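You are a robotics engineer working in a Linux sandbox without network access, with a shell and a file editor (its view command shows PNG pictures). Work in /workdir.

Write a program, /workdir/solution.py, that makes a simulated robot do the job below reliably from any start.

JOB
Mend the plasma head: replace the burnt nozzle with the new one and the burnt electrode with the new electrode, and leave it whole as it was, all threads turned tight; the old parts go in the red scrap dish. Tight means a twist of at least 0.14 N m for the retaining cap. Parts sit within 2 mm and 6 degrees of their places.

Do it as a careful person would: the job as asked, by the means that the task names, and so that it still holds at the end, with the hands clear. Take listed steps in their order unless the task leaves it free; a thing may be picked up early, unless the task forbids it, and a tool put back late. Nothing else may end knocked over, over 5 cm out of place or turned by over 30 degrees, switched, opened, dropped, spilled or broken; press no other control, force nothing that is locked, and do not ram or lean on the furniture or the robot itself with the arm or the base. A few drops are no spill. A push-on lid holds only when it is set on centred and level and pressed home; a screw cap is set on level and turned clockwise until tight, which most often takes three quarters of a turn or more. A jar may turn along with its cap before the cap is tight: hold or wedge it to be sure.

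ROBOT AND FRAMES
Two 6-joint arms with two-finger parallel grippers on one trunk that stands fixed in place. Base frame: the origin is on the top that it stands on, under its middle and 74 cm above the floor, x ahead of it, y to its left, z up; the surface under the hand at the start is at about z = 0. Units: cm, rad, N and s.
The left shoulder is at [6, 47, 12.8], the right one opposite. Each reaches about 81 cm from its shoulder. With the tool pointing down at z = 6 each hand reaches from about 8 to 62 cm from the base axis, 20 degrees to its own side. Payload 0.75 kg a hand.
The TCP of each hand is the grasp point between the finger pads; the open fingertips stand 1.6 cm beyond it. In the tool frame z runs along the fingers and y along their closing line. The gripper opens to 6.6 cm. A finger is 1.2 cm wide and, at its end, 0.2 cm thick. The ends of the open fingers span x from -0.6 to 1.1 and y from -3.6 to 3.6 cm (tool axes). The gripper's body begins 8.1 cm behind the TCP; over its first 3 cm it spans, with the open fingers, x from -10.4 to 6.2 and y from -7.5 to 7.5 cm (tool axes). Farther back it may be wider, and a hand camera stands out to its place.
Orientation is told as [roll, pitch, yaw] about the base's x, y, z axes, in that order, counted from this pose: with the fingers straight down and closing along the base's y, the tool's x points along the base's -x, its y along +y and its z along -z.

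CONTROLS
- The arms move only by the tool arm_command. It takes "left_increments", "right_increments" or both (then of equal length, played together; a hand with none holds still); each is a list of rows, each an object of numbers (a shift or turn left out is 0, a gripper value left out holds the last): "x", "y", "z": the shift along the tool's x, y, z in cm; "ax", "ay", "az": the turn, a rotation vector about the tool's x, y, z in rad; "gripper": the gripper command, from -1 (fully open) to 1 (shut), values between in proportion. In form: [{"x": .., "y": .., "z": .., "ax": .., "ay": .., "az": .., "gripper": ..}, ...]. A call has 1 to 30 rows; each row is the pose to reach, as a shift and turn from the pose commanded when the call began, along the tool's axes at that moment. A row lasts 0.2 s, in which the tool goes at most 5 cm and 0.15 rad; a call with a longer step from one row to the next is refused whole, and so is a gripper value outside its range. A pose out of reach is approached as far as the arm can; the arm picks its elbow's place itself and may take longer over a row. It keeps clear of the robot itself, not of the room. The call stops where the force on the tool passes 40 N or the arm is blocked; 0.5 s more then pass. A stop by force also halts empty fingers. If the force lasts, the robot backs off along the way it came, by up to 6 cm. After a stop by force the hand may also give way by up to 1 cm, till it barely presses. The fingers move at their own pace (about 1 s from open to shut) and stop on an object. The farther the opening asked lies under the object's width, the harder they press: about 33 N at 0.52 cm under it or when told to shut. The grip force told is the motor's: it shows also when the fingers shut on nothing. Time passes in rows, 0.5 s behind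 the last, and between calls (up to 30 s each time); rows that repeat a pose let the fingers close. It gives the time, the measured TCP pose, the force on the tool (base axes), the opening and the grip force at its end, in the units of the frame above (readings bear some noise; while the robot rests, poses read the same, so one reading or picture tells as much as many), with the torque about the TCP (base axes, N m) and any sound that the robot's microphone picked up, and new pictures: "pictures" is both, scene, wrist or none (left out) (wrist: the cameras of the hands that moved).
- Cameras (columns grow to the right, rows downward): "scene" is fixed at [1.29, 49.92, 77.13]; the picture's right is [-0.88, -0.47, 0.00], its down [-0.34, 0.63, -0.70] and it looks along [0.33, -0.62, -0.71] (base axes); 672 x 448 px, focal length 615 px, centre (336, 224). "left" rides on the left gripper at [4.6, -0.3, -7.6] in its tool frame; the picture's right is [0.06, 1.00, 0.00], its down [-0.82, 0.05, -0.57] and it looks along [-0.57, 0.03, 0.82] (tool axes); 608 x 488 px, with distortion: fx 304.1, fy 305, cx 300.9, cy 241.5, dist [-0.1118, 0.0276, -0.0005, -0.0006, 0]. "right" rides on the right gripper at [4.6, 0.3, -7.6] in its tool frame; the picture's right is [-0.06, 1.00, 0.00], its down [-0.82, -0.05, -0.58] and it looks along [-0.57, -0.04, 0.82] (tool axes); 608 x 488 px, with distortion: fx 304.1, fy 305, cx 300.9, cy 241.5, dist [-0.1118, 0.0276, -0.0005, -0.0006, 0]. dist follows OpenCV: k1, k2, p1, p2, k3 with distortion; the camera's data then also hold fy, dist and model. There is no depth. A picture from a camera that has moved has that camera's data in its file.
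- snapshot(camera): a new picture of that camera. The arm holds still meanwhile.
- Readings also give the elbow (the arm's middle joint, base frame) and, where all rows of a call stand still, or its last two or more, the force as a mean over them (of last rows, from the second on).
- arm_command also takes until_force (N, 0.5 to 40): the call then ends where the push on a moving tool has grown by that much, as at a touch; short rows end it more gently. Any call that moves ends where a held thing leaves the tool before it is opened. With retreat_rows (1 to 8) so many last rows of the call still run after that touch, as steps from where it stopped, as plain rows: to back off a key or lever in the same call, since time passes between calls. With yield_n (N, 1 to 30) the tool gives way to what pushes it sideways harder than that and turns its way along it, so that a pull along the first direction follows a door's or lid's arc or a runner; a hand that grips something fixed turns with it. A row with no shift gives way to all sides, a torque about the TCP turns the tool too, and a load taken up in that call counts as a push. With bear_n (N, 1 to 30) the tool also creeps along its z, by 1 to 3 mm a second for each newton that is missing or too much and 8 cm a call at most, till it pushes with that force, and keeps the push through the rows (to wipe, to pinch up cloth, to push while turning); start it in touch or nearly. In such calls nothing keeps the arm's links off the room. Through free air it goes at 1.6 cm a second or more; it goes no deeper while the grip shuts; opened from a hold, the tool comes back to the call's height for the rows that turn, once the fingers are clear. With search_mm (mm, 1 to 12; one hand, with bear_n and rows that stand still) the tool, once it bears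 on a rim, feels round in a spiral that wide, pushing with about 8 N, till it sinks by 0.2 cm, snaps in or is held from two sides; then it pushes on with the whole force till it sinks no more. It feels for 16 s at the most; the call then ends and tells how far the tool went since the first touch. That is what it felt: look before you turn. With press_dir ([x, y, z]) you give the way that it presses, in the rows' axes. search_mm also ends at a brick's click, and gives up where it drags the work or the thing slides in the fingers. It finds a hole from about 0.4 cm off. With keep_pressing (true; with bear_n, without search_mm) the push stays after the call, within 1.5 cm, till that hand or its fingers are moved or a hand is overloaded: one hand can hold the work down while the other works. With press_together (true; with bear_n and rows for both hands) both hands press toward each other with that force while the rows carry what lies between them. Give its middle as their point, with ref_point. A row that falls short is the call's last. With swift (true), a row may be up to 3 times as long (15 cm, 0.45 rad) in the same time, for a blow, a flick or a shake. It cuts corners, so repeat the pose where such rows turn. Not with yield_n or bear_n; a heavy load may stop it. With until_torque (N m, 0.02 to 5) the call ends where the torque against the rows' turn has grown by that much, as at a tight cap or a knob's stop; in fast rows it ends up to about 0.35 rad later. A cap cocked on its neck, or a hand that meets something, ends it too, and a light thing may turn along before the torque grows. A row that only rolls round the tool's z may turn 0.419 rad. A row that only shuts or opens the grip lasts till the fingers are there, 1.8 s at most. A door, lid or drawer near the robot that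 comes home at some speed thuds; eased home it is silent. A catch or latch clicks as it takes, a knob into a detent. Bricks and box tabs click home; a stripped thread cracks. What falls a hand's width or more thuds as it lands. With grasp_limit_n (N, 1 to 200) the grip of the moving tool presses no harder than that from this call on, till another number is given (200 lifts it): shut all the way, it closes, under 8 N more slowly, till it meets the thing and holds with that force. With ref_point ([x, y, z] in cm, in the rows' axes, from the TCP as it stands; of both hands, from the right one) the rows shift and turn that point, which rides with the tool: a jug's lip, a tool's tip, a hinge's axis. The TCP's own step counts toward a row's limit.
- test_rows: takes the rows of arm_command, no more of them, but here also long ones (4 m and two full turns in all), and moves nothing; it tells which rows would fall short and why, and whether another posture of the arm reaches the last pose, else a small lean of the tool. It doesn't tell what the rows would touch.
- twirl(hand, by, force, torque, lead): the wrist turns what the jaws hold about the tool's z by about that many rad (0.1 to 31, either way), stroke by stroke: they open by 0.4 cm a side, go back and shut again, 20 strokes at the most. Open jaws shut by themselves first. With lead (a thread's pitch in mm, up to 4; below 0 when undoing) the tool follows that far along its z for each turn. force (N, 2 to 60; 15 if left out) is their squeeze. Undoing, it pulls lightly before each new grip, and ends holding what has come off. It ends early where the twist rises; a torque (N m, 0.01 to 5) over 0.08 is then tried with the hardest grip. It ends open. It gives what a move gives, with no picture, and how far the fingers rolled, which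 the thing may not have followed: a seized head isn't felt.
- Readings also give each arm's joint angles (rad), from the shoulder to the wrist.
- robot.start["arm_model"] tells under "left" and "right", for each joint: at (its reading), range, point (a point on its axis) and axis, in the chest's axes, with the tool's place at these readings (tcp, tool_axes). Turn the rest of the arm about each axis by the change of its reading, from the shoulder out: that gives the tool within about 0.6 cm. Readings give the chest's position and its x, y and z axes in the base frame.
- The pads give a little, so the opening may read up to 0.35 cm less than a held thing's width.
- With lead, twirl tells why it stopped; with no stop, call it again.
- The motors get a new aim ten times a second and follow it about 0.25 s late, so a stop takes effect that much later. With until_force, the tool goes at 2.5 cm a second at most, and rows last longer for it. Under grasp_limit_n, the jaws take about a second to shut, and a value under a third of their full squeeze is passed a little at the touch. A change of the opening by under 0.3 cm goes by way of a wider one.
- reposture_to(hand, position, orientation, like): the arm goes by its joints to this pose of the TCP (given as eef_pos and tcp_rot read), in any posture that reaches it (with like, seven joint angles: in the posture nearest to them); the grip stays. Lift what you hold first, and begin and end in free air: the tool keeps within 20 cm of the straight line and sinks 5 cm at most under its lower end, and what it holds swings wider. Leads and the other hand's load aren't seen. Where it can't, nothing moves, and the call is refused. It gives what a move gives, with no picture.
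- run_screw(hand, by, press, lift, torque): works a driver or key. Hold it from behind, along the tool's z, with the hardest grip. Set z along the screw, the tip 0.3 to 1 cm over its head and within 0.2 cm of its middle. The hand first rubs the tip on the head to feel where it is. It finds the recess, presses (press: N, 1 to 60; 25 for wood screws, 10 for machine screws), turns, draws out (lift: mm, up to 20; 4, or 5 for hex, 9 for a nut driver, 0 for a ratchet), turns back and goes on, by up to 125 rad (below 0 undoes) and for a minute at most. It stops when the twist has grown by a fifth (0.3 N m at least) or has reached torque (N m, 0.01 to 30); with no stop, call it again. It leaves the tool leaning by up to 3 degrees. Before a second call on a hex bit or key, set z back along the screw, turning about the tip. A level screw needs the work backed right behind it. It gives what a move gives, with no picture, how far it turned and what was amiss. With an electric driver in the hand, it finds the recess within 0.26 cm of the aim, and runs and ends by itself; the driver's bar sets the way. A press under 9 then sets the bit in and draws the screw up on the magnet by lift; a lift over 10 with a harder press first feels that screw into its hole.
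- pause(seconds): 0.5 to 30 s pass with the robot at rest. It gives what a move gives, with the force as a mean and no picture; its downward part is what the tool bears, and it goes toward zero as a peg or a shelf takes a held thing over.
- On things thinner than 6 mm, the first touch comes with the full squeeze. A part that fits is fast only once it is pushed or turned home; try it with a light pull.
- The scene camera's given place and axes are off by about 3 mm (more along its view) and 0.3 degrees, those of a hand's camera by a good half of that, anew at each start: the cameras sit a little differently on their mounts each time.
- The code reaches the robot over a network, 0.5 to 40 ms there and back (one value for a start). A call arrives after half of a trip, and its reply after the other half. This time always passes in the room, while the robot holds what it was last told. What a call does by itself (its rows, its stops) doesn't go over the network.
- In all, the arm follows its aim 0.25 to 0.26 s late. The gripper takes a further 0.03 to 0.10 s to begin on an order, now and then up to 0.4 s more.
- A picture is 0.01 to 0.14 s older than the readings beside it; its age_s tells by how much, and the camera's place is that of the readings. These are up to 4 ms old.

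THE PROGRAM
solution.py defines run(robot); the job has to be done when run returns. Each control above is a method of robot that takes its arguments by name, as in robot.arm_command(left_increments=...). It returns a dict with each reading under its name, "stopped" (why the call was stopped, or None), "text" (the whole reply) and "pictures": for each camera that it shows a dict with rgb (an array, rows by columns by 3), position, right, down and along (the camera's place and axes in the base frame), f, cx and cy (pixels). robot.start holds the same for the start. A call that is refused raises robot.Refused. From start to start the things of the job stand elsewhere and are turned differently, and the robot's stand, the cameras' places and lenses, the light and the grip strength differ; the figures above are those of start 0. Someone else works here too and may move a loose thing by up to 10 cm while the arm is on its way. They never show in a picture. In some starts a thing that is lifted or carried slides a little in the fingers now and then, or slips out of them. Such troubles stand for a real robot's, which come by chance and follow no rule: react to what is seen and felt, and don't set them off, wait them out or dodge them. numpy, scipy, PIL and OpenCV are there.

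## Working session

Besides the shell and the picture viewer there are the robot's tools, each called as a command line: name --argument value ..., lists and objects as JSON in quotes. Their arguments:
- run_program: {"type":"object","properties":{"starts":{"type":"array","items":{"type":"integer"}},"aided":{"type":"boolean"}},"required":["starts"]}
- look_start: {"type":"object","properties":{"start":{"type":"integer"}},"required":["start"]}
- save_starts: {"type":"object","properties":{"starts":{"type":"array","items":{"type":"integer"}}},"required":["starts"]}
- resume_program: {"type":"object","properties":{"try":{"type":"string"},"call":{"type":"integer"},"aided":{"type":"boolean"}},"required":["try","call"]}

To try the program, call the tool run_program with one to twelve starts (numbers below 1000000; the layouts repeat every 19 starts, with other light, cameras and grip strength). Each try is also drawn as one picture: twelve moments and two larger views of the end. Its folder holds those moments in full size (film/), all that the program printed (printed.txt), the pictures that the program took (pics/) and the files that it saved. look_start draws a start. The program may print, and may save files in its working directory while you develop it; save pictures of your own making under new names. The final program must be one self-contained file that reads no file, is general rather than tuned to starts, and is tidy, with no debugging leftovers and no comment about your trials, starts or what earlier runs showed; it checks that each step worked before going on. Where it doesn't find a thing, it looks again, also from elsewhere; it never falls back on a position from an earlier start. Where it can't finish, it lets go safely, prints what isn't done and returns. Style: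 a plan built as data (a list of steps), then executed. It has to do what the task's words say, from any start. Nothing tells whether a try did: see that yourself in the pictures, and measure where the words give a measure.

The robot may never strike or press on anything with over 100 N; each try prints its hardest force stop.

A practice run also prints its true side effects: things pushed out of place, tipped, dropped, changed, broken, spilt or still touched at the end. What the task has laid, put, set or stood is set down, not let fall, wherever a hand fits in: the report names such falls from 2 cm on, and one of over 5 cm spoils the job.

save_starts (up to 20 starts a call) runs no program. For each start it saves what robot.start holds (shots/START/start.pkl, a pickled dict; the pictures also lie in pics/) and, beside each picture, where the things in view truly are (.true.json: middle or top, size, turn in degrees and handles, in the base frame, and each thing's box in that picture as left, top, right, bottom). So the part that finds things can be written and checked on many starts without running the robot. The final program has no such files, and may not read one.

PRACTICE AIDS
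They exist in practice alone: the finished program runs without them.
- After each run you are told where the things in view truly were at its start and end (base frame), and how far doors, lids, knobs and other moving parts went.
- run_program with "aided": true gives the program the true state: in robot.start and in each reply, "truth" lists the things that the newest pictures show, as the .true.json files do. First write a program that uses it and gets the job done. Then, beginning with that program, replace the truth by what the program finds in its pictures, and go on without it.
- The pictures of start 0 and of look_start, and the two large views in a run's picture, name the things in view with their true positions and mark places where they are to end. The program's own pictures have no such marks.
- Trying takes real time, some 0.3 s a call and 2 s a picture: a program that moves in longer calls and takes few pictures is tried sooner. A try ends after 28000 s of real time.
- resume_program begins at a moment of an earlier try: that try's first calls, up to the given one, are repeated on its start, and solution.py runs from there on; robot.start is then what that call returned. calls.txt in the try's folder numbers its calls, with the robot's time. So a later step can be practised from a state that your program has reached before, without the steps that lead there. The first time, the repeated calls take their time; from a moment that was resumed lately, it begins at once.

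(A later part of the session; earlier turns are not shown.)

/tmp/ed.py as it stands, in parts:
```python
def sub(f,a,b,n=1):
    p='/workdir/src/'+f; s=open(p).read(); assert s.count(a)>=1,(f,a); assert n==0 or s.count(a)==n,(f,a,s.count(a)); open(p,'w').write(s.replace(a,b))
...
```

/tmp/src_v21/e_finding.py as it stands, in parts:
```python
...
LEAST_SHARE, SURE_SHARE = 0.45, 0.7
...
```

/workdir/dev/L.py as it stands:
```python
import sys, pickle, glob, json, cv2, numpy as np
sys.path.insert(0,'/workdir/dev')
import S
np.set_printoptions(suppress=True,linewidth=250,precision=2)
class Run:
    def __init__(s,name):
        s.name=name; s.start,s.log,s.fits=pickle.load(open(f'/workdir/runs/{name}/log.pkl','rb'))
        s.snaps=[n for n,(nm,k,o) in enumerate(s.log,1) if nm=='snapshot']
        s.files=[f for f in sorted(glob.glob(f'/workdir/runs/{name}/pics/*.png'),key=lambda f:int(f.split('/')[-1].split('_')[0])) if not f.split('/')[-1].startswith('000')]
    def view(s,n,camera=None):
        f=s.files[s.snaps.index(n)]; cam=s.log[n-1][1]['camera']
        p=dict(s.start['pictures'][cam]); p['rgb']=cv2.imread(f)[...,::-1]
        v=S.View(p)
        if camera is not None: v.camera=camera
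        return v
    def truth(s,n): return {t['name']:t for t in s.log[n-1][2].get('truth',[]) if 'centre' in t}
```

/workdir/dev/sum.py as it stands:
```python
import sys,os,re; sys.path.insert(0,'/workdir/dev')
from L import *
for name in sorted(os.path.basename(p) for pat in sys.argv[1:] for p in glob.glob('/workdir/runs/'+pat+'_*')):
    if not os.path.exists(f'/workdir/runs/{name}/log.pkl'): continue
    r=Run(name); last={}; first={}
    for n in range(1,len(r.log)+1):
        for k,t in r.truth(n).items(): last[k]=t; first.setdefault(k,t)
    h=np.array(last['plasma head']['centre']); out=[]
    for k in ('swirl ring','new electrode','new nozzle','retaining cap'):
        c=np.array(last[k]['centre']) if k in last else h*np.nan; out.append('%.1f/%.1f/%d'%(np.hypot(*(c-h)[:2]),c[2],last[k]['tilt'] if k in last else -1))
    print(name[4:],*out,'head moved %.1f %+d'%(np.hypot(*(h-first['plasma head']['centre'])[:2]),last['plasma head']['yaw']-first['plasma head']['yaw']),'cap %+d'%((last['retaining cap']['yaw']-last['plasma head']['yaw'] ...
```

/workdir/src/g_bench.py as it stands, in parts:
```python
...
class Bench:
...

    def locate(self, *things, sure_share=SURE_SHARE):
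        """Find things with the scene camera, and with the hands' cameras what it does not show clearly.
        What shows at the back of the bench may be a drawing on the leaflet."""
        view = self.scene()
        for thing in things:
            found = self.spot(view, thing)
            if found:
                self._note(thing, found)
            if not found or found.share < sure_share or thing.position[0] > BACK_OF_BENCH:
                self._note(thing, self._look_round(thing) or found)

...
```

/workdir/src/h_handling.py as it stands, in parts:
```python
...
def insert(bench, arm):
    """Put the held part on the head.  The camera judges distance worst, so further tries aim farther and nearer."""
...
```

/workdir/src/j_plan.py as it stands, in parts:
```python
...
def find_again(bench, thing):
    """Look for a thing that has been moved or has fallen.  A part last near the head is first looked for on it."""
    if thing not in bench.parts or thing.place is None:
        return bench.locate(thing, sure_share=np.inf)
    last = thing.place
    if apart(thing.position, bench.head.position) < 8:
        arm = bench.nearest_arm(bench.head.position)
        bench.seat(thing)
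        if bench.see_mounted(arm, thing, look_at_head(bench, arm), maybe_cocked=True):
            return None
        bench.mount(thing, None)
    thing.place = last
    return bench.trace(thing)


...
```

run_program --starts '[3012,3002,3008,3005,4001,4002,4003,4004,4005,4006,4007,4008]' --aided true

```text
start 3012: the program ran to its end; ended at 380 s after 251 calls; force stops 0; side effects: none; picture: runs/041_start3012/film.png
truly, at the start (base frame, cm): plasma head middle [31.9, -0.8, 5.6], turned -90.0 degrees; new electrode middle [35.6, -22.8, 2.8], turned 7.0 degrees; new nozzle middle [32.5, -17.1, 2.5], turned 121.0 degrees; retaining cap middle [31.9, -0.8, 12.3], turned -90.0 degrees; burnt nozzle middle [31.9, -0.8, 13.9], turned -90.0 degrees; red scrap dish top [25.4, 21.2, 0.4], turned -74.0 degrees; green spares tray middle [31.8, -23.8, 1.2], turned -80.0 degrees; red scrap dish middle [25.4, 21.2, 1.4], turned -74.0 degrees; head leaflet middle [57.4, -10.4, 13.3], turned -76.0 degrees; die spring middle [12.0, 3.0, 1.1], turned -85.0 degrees; die spring middle [10.0, -31.0, 1.1], turned -99.0 degrees; insulating bush middle [22.0, 39.0, 1.3], turned -94.0 degrees
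truly, at the end (base frame, cm): plasma head middle [31.9, -0.8, 5.6], turned -90.0 degrees; swirl ring middle [31.9, -0.7, 11.4], turned -91.0 degrees; new nozzle middle [31.9, -0.8, 14.0], turned 134.0 degrees; retaining cap middle [31.9, -0.8, 12.3], turned -37.0 degrees; burnt nozzle middle [27.2, 18.8, 2.4], turned -79.0 degrees; burnt electrode middle [24.6, 22.3, 2.7], turned -82.0 degrees; red scrap dish top [25.4, 21.2, 0.4], turned -74.0 degrees; green spares tray middle [31.8, -23.8, 1.2], turned -80.0 degrees; red scrap dish middle [25.4, 21.2, 1.4], turned -74.0 degrees; die spring middle [10.0, -31.0, 1.1], turned -99.0 degrees
The head is mended.

start 3002: the program ran to its end; ended at 402 s after 274 calls; force stops 0; side effects: none; picture: runs/041_start3002/film.png
truly, at the start (base frame, cm): plasma head middle [30.6, -2.8, 5.6], turned -59.0 degrees; new electrode middle [34.3, -27.9, 2.8], turned -148.0 degrees; new nozzle middle [20.1, -20.7, 2.0], turned 42.0 degrees; retaining cap middle [30.6, -2.8, 12.3], turned -59.0 degrees; burnt nozzle middle [30.6, -2.8, 13.9], turned -59.0 degrees; red scrap dish top [30.1, 19.6, 0.4], turned -83.0 degrees; head leaflet middle [51.6, 8.1, 13.3], turned -92.0 degrees; red scrap dish middle [30.1, 19.6, 1.4], turned -83.0 degrees; green spares tray middle [36.2, -28.0, 1.2], turned -94.0 degrees; die spring middle [12.0, 3.0, 1.1], turned -85.0 degrees; die spring middle [10.0, -31.0, 1.1], turned -99.0 degrees; insulating bush middle [22.0, 39.0, 1.3], turned -94.0 degrees
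truly, at the end (base frame, cm): plasma head middle [30.6, -2.8, 5.6], turned -59.0 degrees; new nozzle middle [30.6, -2.8, 14.0], turned 44.0 degrees; retaining cap middle [30.6, -2.8, 12.3], turned -59.0 degrees; burnt nozzle middle [31.8, 17.3, 2.4], turned -36.0 degrees; burnt electrode middle [29.0, 20.8, 2.7], turned -45.0 degrees; red scrap dish top [30.1, 19.6, 0.4], turned -83.0 degrees; insulating bush middle [22.0, 39.0, 1.3], turned -94.0 degrees; green spares tray middle [36.2, -28.0, 1.2], turned -94.0 degrees; die spring middle [10.0, -31.0, 1.1], turned -99.0 degrees; red scrap dish middle [30.1, 19.6, 1.4], turned -83.0 degrees
Trying to put the new electrode in: the new electrode is not where it was.
The head is mended.

start 3008: the program ran to its end; ended at 389 s after 280 calls; force stops 0; side effects: none; picture: runs/041_start3008/film.png
truly, at the start (base frame, cm): plasma head middle [40.6, 11.0, 5.6], turned -79.0 degrees; new electrode middle [20.1, -8.0, 2.3], turned -51.0 degrees; new nozzle middle [31.0, -29.9, 2.0], turned -94.0 degrees; retaining cap middle [40.6, 11.0, 12.3], turned -79.0 degrees; burnt nozzle middle [40.6, 11.0, 13.9], turned -79.0 degrees; red scrap dish top [24.3, 13.4, 0.4], turned -4.0 degrees; green spares tray middle [34.4, -13.0, 1.2], turned -81.0 degrees; red scrap dish middle [24.3, 13.4, 1.4], turned -4.0 degrees; die spring middle [12.0, 13.0, 1.1], turned -85.0 degrees; head leaflet middle [59.6, 4.7, 13.3], turned -88.0 degrees; die spring middle [10.0, -21.0, 1.1], turned -99.0 degrees
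truly, at the end (base frame, cm): plasma head middle [40.5, 11.0, 5.6], turned -79.0 degrees; new nozzle middle [40.6, 10.9, 13.9], turned -11.0 degrees; retaining cap middle [40.5, 11.0, 12.3], turned -22.0 degrees; burnt nozzle middle [25.6, 11.0, 2.4], turned -95.0 degrees; burnt electrode middle [23.7, 14.8, 2.7], turned -95.0 degrees; red scrap dish top [24.3, 13.4, 0.4], turned -4.0 degrees; die spring middle [10.0, -21.0, 1.1], turned -99.0 degrees; green spares tray middle [34.4, -13.0, 1.2], turned -81.0 degrees; red scrap dish middle [24.3, 13.4, 1.4], turned -4.0 degrees
The head is mended.

start 3005: the program ran to its end; ended at 371 s after 262 calls; force stops 0; side effects: none; picture: runs/041_start3005/film.png
truly, at the start (base frame, cm): plasma head middle [35.9, 8.3, 5.6], turned -121.0 degrees; new electrode middle [13.8, -22.7, 2.3], turned -17.0 degrees; new nozzle middle [14.0, 8.3, 2.0], turned 67.0 degrees; retaining cap middle [35.9, 8.3, 12.3], turned -121.0 degrees; burnt nozzle middle [35.9, 8.3, 13.9], turned -121.0 degrees; red scrap dish top [36.5, 30.3, 0.4], turned -86.0 degrees; green spares tray middle [38.2, -16.1, 1.2], turned -109.0 degrees; red scrap dish middle [36.5, 30.3, 1.4], turned -86.0 degrees; die spring middle [12.0, 13.0, 1.1], turned -85.0 degrees; head leaflet middle [61.0, 7.0, 13.3], turned -90.0 degrees; die spring middle [10.0, -21.0, 1.1], turned -99.0 degrees; insulating bush middle [22.0, 49.0, 1.3], turned -94.0 degrees
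truly, at the end (base frame, cm): plasma head middle [35.8, 8.3, 5.6], turned -122.0 degrees; new nozzle middle [35.8, 8.2, 13.9], turned 90.0 degrees; retaining cap middle [35.8, 8.3, 12.3], turned -65.0 degrees; red scrap dish middle [36.5, 30.3, 1.4], turned -86.0 degrees; green spares tray middle [38.2, -16.1, 1.2], turned -109.0 degrees; die spring middle [10.0, -21.0, 1.1], turned -99.0 degrees
The head is mended.

start 4001: the program ran to its end; ended at 348 s after 253 calls; force stops 0; side effects: none; picture: runs/041_start4001/film.png
truly, at the start (base frame, cm): plasma head middle [33.8, -1.0, 5.6], turned -115.0 degrees; new electrode middle [39.1, -29.4, 2.8], turned -7.0 degrees; new nozzle middle [20.3, -21.0, 2.0], turned 12.0 degrees; retaining cap middle [33.8, -1.0, 12.3], turned -115.0 degrees; burnt nozzle middle [33.8, -1.0, 13.9], turned -115.0 degrees; red scrap dish top [25.9, 21.1, 0.4], turned -91.0 degrees; green spares tray middle [33.3, -27.0, 1.2], turned -80.0 degrees; red scrap dish middle [25.9, 21.1, 1.4], turned -91.0 degrees; die spring middle [12.0, 3.0, 1.1], turned -85.0 degrees; head leaflet middle [58.5, -3.7, 13.3], turned -94.0 degrees; die spring middle [10.0, -31.0, 1.1], turned -99.0 degrees; insulating bush middle [22.0, 39.0, 1.3], turned -94.0 degrees
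truly, at the end (base frame, cm): plasma head middle [33.9, -1.1, 5.6], turned -116.0 degrees; swirl ring middle [33.9, -1.1, 11.4], turned -118.0 degrees; new nozzle middle [33.9, -1.1, 13.9], turned 7.0 degrees; retaining cap middle [33.9, -1.1, 12.3], turned -59.0 degrees; burnt nozzle middle [27.7, 18.8, 2.4], turned -106.0 degrees; burnt electrode middle [25.0, 22.4, 2.7], turned -109.0 degrees; red scrap dish top [25.9, 21.1, 0.4], turned -91.0 degrees; insulating bush middle [22.0, 39.0, 1.3], turned -94.0 degrees; green spares tray middle [33.3, -27.0, 1.2], turned -80.0 degrees; red scrap dish middle [25.9, 21.1, 1.4], turned -91.0 degrees; die spring middle [10.0, -31.0, 1.1], turned -99.0 degrees
The head is mended.

start 4002: the program ran to its end; ended at 375 s after 266 calls; force stops 0; side effects: none; picture: runs/041_start4002/film.png
truly, at the start (base frame, cm): plasma head middle [38.1, -0.9, 5.6], turned -58.0 degrees; new electrode middle [32.2, -24.0, 2.8], turned -173.0 degrees; new nozzle middle [24.7, 0.5, 2.0], turned 24.0 degrees; retaining cap middle [38.1, -0.9, 12.3], turned -58.0 degrees; burnt nozzle middle [38.1, -0.9, 13.9], turned -58.0 degrees; red scrap dish top [25.9, 18.6, 0.4], turned -110.0 degrees; red scrap dish middle [25.9, 18.6, 1.4], turned -110.0 degrees; green spares tray middle [35.2, -25.0, 1.2], turned -94.0 degrees; head leaflet middle [58.3, -4.8, 13.3], turned -90.0 degrees; die spring middle [12.0, 3.0, 1.1], turned -85.0 degrees; insulating bush middle [22.0, 39.0, 1.3], turned -94.0 degrees; die spring middle [10.0, -31.0, 1.1], turned -99.0 degrees
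truly, at the end (base frame, cm): plasma head middle [38.0, -0.9, 5.6], turned -58.0 degrees; swirl ring middle [38.0, -0.9, 11.4], turned -57.0 degrees; new nozzle middle [38.0, -0.9, 13.9], turned 32.0 degrees; retaining cap middle [38.0, -0.9, 12.3], turned 148.0 degrees; burnt nozzle middle [27.3, 16.1, 2.4], turned -55.0 degrees; burnt electrode middle [25.0, 19.7, 2.7], turned -56.0 degrees; red scrap dish top [25.9, 18.6, 0.4], turned -110.0 degrees; insulating bush middle [22.0, 39.0, 1.3], turned -94.0 degrees; green spares tray middle [35.2, -25.0, 1.2], turned -94.0 degrees; die spring middle [10.0, -31.0, 1.1], turned -99.0 degrees; red scrap dish middle [25.9, 18.6, 1.4], turned -110.0 degrees
The head is mended.

start 4003: the program ran to its end; ended at 385 s after 263 calls; force stops 0; side effects: none; picture: runs/041_start4003/film.png
truly, at the start (base frame, cm): plasma head middle [39.0, 7.4, 5.6], turned -41.0 degrees; new electrode middle [34.5, -20.4, 2.8], turned -148.0 degrees; new nozzle middle [16.7, -8.2, 2.0], turned 0.0 degrees; retaining cap middle [39.0, 7.4, 12.3], turned -41.0 degrees; burnt nozzle middle [39.0, 7.4, 13.9], turned -41.0 degrees; red scrap dish top [26.8, 26.3, 0.4], turned -84.0 degrees; green spares tray middle [28.7, -17.8, 1.2], turned -86.0 degrees; red scrap dish middle [26.8, 26.3, 1.4], turned -84.0 degrees; die spring middle [12.0, 13.0, 1.1], turned -85.0 degrees; head leaflet middle [60.0, 10.2, 13.3], turned -91.0 degrees; die spring middle [10.0, -21.0, 1.1], turned -99.0 degrees; insulating bush middle [22.0, 49.0, 1.3], turned -94.0 degrees
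truly, at the end (base frame, cm): plasma head middle [38.9, 7.4, 5.6], turned -41.0 degrees; new nozzle middle [38.9, 7.4, 13.9], turned 24.0 degrees; retaining cap middle [38.9, 7.4, 12.3], turned 151.0 degrees; burnt nozzle middle [28.8, 24.4, 2.4], turned -28.0 degrees; burnt electrode middle [25.7, 27.4, 2.7], turned -35.0 degrees; red scrap dish top [26.8, 26.3, 0.4], turned -84.0 degrees; insulating bush middle [22.0, 49.0, 1.3], turned -94.0 degrees; red scrap dish middle [26.8, 26.3, 1.4], turned -84.0 degrees; green spares tray middle [28.7, -17.8, 1.2], turned -86.0 degrees; die spring middle [10.0, -21.0, 1.1], turned -99.0 degrees; die spring middle [12.0, 13.0, 1.1], turned -85.0 degrees
The head is mended.

start 4004: the program ran to its end; ended at 380 s after 263 calls; force stops 0; side effects: none; picture: runs/041_start4004/film.png
truly, at the start (base frame, cm): plasma head middle [39.7, 8.3, 5.6], turned -98.0 degrees; new electrode middle [15.5, 4.1, 2.3], turned 18.0 degrees; new nozzle middle [31.9, -26.3, 2.0], turned -167.0 degrees; retaining cap middle [39.7, 8.3, 12.3], turned -98.0 degrees; burnt nozzle middle [39.7, 8.3, 13.9], turned -98.0 degrees; red scrap dish top [25.3, 26.5, 0.4], turned -81.0 degrees; green spares tray middle [34.3, -11.3, 1.2], turned -89.0 degrees; red scrap dish middle [25.3, 26.5, 1.4], turned -81.0 degrees; head leaflet middle [60.3, 8.7, 13.3], turned -92.0 degrees; die spring middle [12.0, 13.0, 1.1], turned -85.0 degrees; insulating bush middle [22.0, 49.0, 1.3], turned -94.0 degrees; die spring middle [10.0, -21.0, 1.1], turned -99.0 degrees
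truly, at the end (base frame, cm): plasma head middle [39.7, 8.3, 5.6], turned -98.0 degrees; new nozzle middle [39.7, 8.3, 13.9], turned -105.0 degrees; retaining cap middle [39.7, 8.3, 12.3], turned -41.0 degrees; burnt nozzle middle [27.4, 24.4, 2.4], turned -92.0 degrees; burnt electrode middle [24.3, 27.6, 2.7], turned -97.0 degrees; red scrap dish top [25.3, 26.5, 0.4], turned -81.0 degrees; insulating bush middle [22.0, 49.0, 1.3], turned -94.0 degrees; red scrap dish middle [25.3, 26.5, 1.4], turned -81.0 degrees; die spring middle [10.0, -21.0, 1.1], turned -99.0 degrees; green spares tray middle [34.3, -11.3, 1.2], turned -89.0 degrees
The head is mended.

start 4005: the program ran to its end; ended at 458 s after 317 calls; force stops 0; side effects: none; picture: runs/041_start4005/film.png
truly, at the start (base frame, cm): plasma head middle [20.7, 1.5, 5.6], turned -88.0 degrees; new electrode middle [28.0, -12.7, 2.3], turned 83.0 degrees; new nozzle middle [33.2, -12.9, 2.0], turned -102.0 degrees; retaining cap middle [20.7, 1.5, 12.3], turned -88.0 degrees; burnt nozzle middle [20.7, 1.5, 13.9], turned -88.0 degrees; red scrap dish top [28.4, 17.8, 0.4], turned -85.0 degrees; red scrap dish middle [28.4, 17.8, 1.4], turned -85.0 degrees; green spares tray middle [37.6, -28.1, 1.2], turned -63.0 degrees; head leaflet middle [55.0, 7.7, 13.3], turned -101.0 degrees; insulating bush middle [22.0, 39.0, 1.3], turned -94.0 degrees; die spring middle [12.0, 3.0, 1.1], turned -85.0 degrees
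truly, at the end (base frame, cm): plasma head middle [20.9, 1.7, 5.6], turned -87.0 degrees; new nozzle middle [20.9, 1.7, 14.0], turned -72.0 degrees; retaining cap middle [20.9, 1.7, 12.3], turned -14.0 degrees; burnt nozzle middle [30.3, 15.4, 2.4], turned -68.0 degrees; burnt electrode middle [27.6, 18.7, 2.7], turned -67.0 degrees; red scrap dish top [28.4, 17.8, 0.4], turned -85.0 degrees; insulating bush middle [22.0, 39.0, 1.3], turned -94.0 degrees; green spares tray middle [37.6, -28.1, 1.2], turned -63.0 degrees; red scrap dish middle [28.4, 17.8, 1.4], turned -85.0 degrees
Trying to put the new nozzle on: the new nozzle has slipped out of the fingers.
The head is mended.

start 4006: the program ran to its end; ended at 366 s after 259 calls; force stops 0; side effects: none; picture: runs/041_start4006/film.png
truly, at the start (base frame, cm): plasma head middle [30.1, 9.7, 5.6], turned -96.0 degrees; new electrode middle [30.7, -21.3, 2.8], turned 51.0 degrees; new nozzle middle [13.3, 8.2, 2.0], turned 20.0 degrees; retaining cap middle [30.1, 9.7, 12.3], turned -96.0 degrees; burnt nozzle middle [30.1, 9.7, 13.9], turned -96.0 degrees; red scrap dish top [35.6, 30.9, 0.4], turned -75.0 degrees; red scrap dish middle [35.6, 30.9, 1.4], turned -75.0 degrees; green spares tray middle [27.6, -18.0, 1.2], turned -77.0 degrees; head leaflet middle [56.4, 6.1, 13.3], turned -87.0 degrees; insulating bush middle [22.0, 49.0, 1.3], turned -94.0 degrees; die spring middle [12.0, 13.0, 1.1], turned -85.0 degrees; die spring middle [10.0, -21.0, 1.1], turned -99.0 degrees
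truly, at the end (base frame, cm): plasma head middle [30.1, 9.7, 5.6], turned -96.0 degrees; new nozzle middle [30.1, 9.7, 13.9], turned 19.0 degrees; retaining cap middle [30.1, 9.7, 12.3], turned -37.0 degrees; red scrap dish middle [35.6, 30.9, 1.4], turned -75.0 degrees; green spares tray middle [27.6, -18.0, 1.2], turned -77.0 degrees; die spring middle [10.0, -21.0, 1.1], turned -99.0 degrees
The head is mended.

start 4007: the program ran to its end; ended at 357 s after 258 calls; force stops 0; side effects: none; picture: runs/041_start4007/film.png
truly, at the start (base frame, cm): plasma head middle [35.6, -1.2, 5.6], turned -48.0 degrees; new electrode middle [14.5, -10.9, 2.3], turned -1.0 degrees; new nozzle middle [27.9, -26.8, 2.5], turned -118.0 degrees; retaining cap middle [35.6, -1.2, 12.3], turned -48.0 degrees; burnt nozzle middle [35.6, -1.2, 13.9], turned -48.0 degrees; red scrap dish top [31.1, 20.5, 0.4], turned -98.0 degrees; red scrap dish middle [31.1, 20.5, 1.4], turned -98.0 degrees; green spares tray middle [34.5, -25.3, 1.2], turned -124.0 degrees; die spring middle [12.0, 3.0, 1.1], turned -85.0 degrees; head leaflet middle [61.5, -4.4, 13.3], turned -88.0 degrees; die spring middle [10.0, -31.0, 1.1], turned -99.0 degrees; insulating bush middle [22.0, 39.0, 1.3], turned -94.0 degrees
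truly, at the end (base frame, cm): plasma head middle [35.5, -1.2, 5.6], turned -48.0 degrees; new nozzle middle [35.6, -1.2, 13.9], turned -103.0 degrees; retaining cap middle [35.5, -1.2, 12.3], turned 9.0 degrees; burnt nozzle middle [33.0, 18.5, 2.4], turned -36.0 degrees; burnt electrode middle [30.2, 21.6, 2.7], turned -36.0 degrees; red scrap dish top [31.1, 20.5, 0.4], turned -98.0 degrees; insulating bush middle [22.0, 39.0, 1.3], turned -94.0 degrees; green spares tray middle [34.5, -25.3, 1.2], turned -124.0 degrees; red scrap dish middle [31.1, 20.5, 1.4], turned -98.0 degrees; die spring middle [10.0, -31.0, 1.1], turned -99.0 degrees
The head is mended.

start 4008: the program ran to its end; ended at 355 s after 249 calls; force stops 0; side effects: none; picture: runs/041_start4008/film.png
truly, at the start (base frame, cm): plasma head middle [21.9, 7.1, 5.6], turned -74.0 degrees; new electrode middle [32.1, -13.0, 2.8], turned 67.0 degrees; new nozzle middle [27.4, -27.7, 2.0], turned 169.0 degrees; retaining cap middle [21.9, 7.1, 12.3], turned -74.0 degrees; burnt nozzle middle [21.9, 7.1, 13.9], turned -74.0 degrees; red scrap dish top [27.3, 30.0, 0.4], turned -81.0 degrees; green spares tray middle [26.9, -17.2, 1.2], turned -86.0 degrees; red scrap dish middle [27.3, 30.0, 1.4], turned -81.0 degrees; die spring middle [12.0, 13.0, 1.1], turned -85.0 degrees; head leaflet middle [61.0, 18.7, 13.3], turned -87.0 degrees; die spring middle [10.0, -21.0, 1.1], turned -99.0 degrees; insulating bush middle [22.0, 49.0, 1.3], turned -94.0 degrees
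truly, at the end (base frame, cm): plasma head middle [21.9, 7.1, 5.6], turned -74.0 degrees; new nozzle middle [21.9, 7.1, 13.9], turned -160.0 degrees; retaining cap middle [21.9, 7.1, 12.3], turned -70.0 degrees; burnt nozzle middle [29.5, 28.2, 2.4], turned -44.0 degrees; burnt electrode middle [26.1, 31.0, 2.7], turned -45.0 degrees; red scrap dish top [27.3, 30.0, 0.4], turned -81.0 degrees; insulating bush middle [22.0, 49.0, 1.3], turned -94.0 degrees; red scrap dish middle [27.3, 30.0, 1.4], turned -81.0 degrees; green spares tray middle [26.9, -17.2, 1.2], turned -86.0 degrees; die spring middle [10.0, -21.0, 1.1], turned -99.0 degrees; head leaflet middle [61.0, 18.7, 13.3], turned -87.0 degrees
The head is mended.
```

```bash
cd /workdir && python3 dev/sum.py 041; grep -v '^      fit calib' runs/041_start3002/trace.txt | sed -n 1,40p | cut -c1-200; grep -n -B12 -A14 'not where' runs/041_start3002/trace.txt | cut -c1-200
```

```text
start3002 0.0/11.4/0 0.1/12.3/0 0.0/14.0/1 0.0/12.3/0 head moved 0.0 +0 cap +0
start3005 0.1/11.4/0 0.1/12.3/0 0.1/13.9/0 0.0/12.3/0 head moved 0.1 -1 cap +57
start3008 0.1/11.4/0 0.1/12.3/0 0.1/13.9/0 0.0/12.3/0 head moved 0.1 +0 cap +57
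start3012 0.1/11.4/0 0.1/12.3/0 0.0/14.0/1 0.0/12.3/0 head moved 0.0 +0 cap +53
start4001 0.0/11.4/0 0.0/12.3/0 0.0/13.9/0 0.0/12.3/0 head moved 0.1 -1 cap +57
start4002 0.0/11.4/0 0.0/12.3/0 0.0/13.9/0 0.0/12.3/0 head moved 0.1 +0 cap -154
start4003 0.0/11.4/0 0.0/12.3/0 0.0/13.9/0 0.0/12.3/0 head moved 0.1 +0 cap -168
start4004 0.0/11.4/0 0.0/12.3/0 0.0/13.9/0 0.0/12.3/0 head moved 0.0 +0 cap +57
start4005 0.0/11.4/0 0.0/12.3/0 0.0/14.0/1 0.0/12.3/0 head moved 0.3 +1 cap +73
start4006 0.0/11.4/0 0.1/12.3/0 0.0/13.9/0 0.0/12.3/0 head moved 0.0 +0 cap +59
start4007 0.1/11.4/0 0.1/12.3/0 0.1/13.9/0 0.0/12.3/0 head moved 0.1 +0 cap +57
start4008 0.0/11.4/0 0.0/12.3/0 0.0/13.9/0 0.0/12.3/0 head moved 0.0 +0 cap +4
== find the head, the dish and the new parts
  2 t4 l n15 move<travel<go_home<make_way [31.9  44.89 26.13] F [7.2, -2.1, 5.2] Tz 0.0 w 6.61
  4 t8 r n13 move<travel<go_home<make_way [ 31.89 -44.98  26.17] F [6.2, 2.1, 2.8] Tz -0.03 w 6.59
  5 snapshot left ph[30.6,-2.8,5.6]/0 ne[34.3,-27.9,2.8]/0 nn[20.1,-20.7,2.0]/0 rc[30.6,-2.8,12.3]/0 bn[30.6,-2.8,13.9]/0
  6 snapshot right 
  7 snapshot scene 
  8 t15 r n12 move<travel<stand_off<_look_round [ 18.78 -23.96  23.14] F [-3.0, -6.1, -3.3] Tz 0.04 w 6.59
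  9 snapshot right 
 10 t16 r n1 move<travel<stand_off<_look_round [ 17.34 -23.65  23.12] F [4.3, 7.0, 2.0] Tz -0.02 w 6.59
 11 snapshot right 
 12 t19 r n8 move<travel<stand_off<_look_round [ 31.06 -22.82  22.96] F [-5.6, -6.3, -3.7] Tz -0.03 w 6.59
 13 snapshot right 
 14 t22 r n11 move<travel<go_home<make_way [ 32.02 -44.95  26.08] F [0.0, 0.2, -4.8] Tz -0.06 w 6.59
 15 t26 l n19 move<travel<stand_off<_look_round [28.02 -5.09 22.91] F [-8.7, 19.4, -10.1] Tz 0.03 w 6.61
 16 snapshot left 
 17 t31 l n19 move<travel<go_home<make_way [31.96 45.05 26.03] F [-6.5, -0.2, -7.3] Tz -0.02 w 6.61
 18 t35 r n16 move<travel<stand_off<_look_round [44.92 -6.1  23.13] F [-12.4, -12.7, -7.9] Tz -0.05 w 6.59
 19 snapshot right 
      spot new electrode none TRUE ([34.3, -27.9, 2.8], 0, -148.0) 0.2s
 20 t38 r n8 move<travel<stand_off<_look_round [31.98 -5.2  22.84] F [4.9, 5.9, 4.6] Tz 0.03 w 6.59
 21 snapshot right 
      spot new electrode none TRUE ([34.3, -27.9, 2.8], 0, -148.0) 0.2s
 22 t42 r n16 move<travel<go_home<make_way [ 31.85 -44.98  26.08] F [7.8, 1.6, 4.2] Tz -0.03 w 6.59
 23 t45 l n16 move<travel<stand_off<_look_round [31.82  5.35 22.87] F [-10.1, 18.4, -9.4] Tz 0.02 w 6.61
 24 snapshot left 
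== unscrew the cap
 25 t49 l n16 move<travel<go_home<make_way [32.   45.   26.06] F [7.5, -2.4, 3.3] Tz -0.03 w 6.61
 26 t53 r n16 move<travel<stand_off<look_at_head [29.77 -5.52 22.9 ] F [-4.9, -11.7, -6.3] Tz 0.0 w 6.59
 27 snapshot right 
      fit fitted<_rough_head<see_head 0.85/478 at [30.12 -1.89  0.03] tilt 1.7 moved [-1.48 -0.58 -0.07]
      fit see_head<look_at_head 0.90/195 at [30.13 -1.93  0.12] tilt 1.7 moved [-0.01 -0.01  0.1 ]
 28 t55 r n3 move<travel<approach<__init__ [30.48 -2.53 20.85] F [5.3, 8.0, 3.7] Tz 0.01 w 6.59
 29 snapshot right 
      fit fitted<_rough_head<see_head 0.79/428 at [30.35 -2.59 -0.03] tilt 0.0 moved [-0.01 -0.01 -0.03]
      fit see_head<sight 0.88/174 at [30.35 -2.59 -0.02] tilt 0.1 moved [ 0.01 -0.04  0.01]
      fit fitted<see_mounted<_sm 0.80/247 at [30.33 -2.63 10.01] tilt 0.8 moved [-0.01  0.01 -0.09]
      mounted retaining cap True [ 0.   -0.02 10.01] tilt 0.8 sight<approach
 30 t57 r n6 move<settle<__init__<unscrew_cap [30.23 -2.46 15.28] F [1.8, 1.7, 3.7] Tz -0.03 w 6.59
 31 snapshot right 
      fit see_head<sight 0.88/162 at [30.3  -2.59 -0.02] tilt 0.2 moved [-0.02  0.09 -0.02]
202-126 t195 l n2 move<set_down<scrap<carry_out [28.67 20.1   5.74] F [1.1, -1.4, 4.7] Tz -0.05 w 1.19
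203-127 t196 l n1 move<set_down<scrap<carry_out [28.74 20.05  5.7 ] F [0.3, -1.1, 11.9] Tz -0.02 w 1.2
204-128 t197 l n3 release<let_go<set_down<scrap [28.73 20.04  5.63] F [1.1, -0.1, -1.3] Tz -0.02 w 3.5
205-129 t198 l n4 move<let_go<set_down<scrap [28.69 20.07  8.6 ] F [-0.8, 0.2, -6.7] Tz 0.02 w 3.5
206-130 snapshot left be[29.0,20.8,2.7]/0
207-      fit see_loose<scrap<carry_out 0.94/134 at [28.51 20.12  0.45] tilt 0.8 moved [-0.28  0.11  0.27]
208-== put the new electrode in
209-131 t202 l n17 move<travel<go_home<make_way [31.99 45.01 26.46] F [-7.1, -0.2, -7.5] Tz -0.01 w 6.55
210-132 t205 r n12 move<travel<approach<pick_up [ 33.44 -35.96  10.85] F [1.3, -0.4, 4.0] Tz 0.02 w 3.45
211-133 snapshot right 
212-      spot new electrode none TRUE ([34.3, -27.9, 2.8], 0, -148.0) 0.0s
213-      fit see_loose<sight<approach 0.00/0 at [ 33.16 -36.2   -0.07] tilt 0.1 moved [ 0.02 -0.08  0.  ]
214:>> Trying to put the new electrode in: the new electrode is not where it was.
215-134 t207 r n3 release<withdraw<recover<carry_out [ 33.41 -35.98  10.83] F [0.7, 0.4, -3.6] Tz -0.03 w 5.42
216-135 t208 r n4 move<withdraw<recover<carry_out [ 33.28 -36.05  14.93] F [0.9, -0.4, -6.0] Tz -0.01 w 5.42
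217-136 t210 r n8 move<travel<stand_off<_look_round [ 29.07 -37.62  23.1 ] F [7.1, 2.5, 2.0] Tz 0.06 w 6.53
218-137 snapshot right 
219-      spot new electrode 0.96/149 middle [ 34.22 -27.28   2.28] axis [0.01 0.   1.  ] TRUE ([34.3, -27.9, 2.8], 0, -148.0) 1.4s
220-== put the new electrode in
221-138 t215 r n13 move<travel<approach<pick_up [ 34.58 -27.08  10.99] F [1.0, 0.4, 3.9] Tz 0.01 w 3.48
222-139 snapshot right 
223-      spot new electrode 0.97/142 middle [ 34.14 -27.66   2.79] axis [-0. -0.  1.] TRUE ([34.3, -27.9, 2.8], 0, -148.0) 1.8s
224-      fit see_loose<sight<approach 0.97/142 at [ 34.14 -27.66   0.63] tilt 0.7 moved [-0.02 -0.01  0.14]
225-      fit see_loose<sight<approach 0.97/142 at [ 34.15 -27.65   0.48] tilt 0.3 moved [-0.05 -0.37  0.5 ]
226-140 t218 r n4 move<settle<close_in<pick_up [ 34.35 -27.43   7.58] F [0.6, 1.2, 3.5] Tz 0.02 w 3.48
227-141 snapshot right 
228-      fit see_loose<sight<close_in 0.94/149 at [ 34.1  -27.73   0.71] tilt 0.3 moved [-0.04 -0.07  0.08]
```

```bash
cd /workdir && python3 - <<'E'
import sys; sys.path.insert(0,'/tmp')
from ed import *
sub('g_bench.py','def locate(self, *things, sure_share=SURE_SHARE):','def locate(self, *things, clear_share=0.6):')
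sub('g_bench.py','found.share < sure_share','found.share < clear_share')
sub('j_plan.py','sure_share=np.inf','clear_share=np.inf')
E
dev/build.sh
```

```text
1976 solution.py
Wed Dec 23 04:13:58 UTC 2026
```

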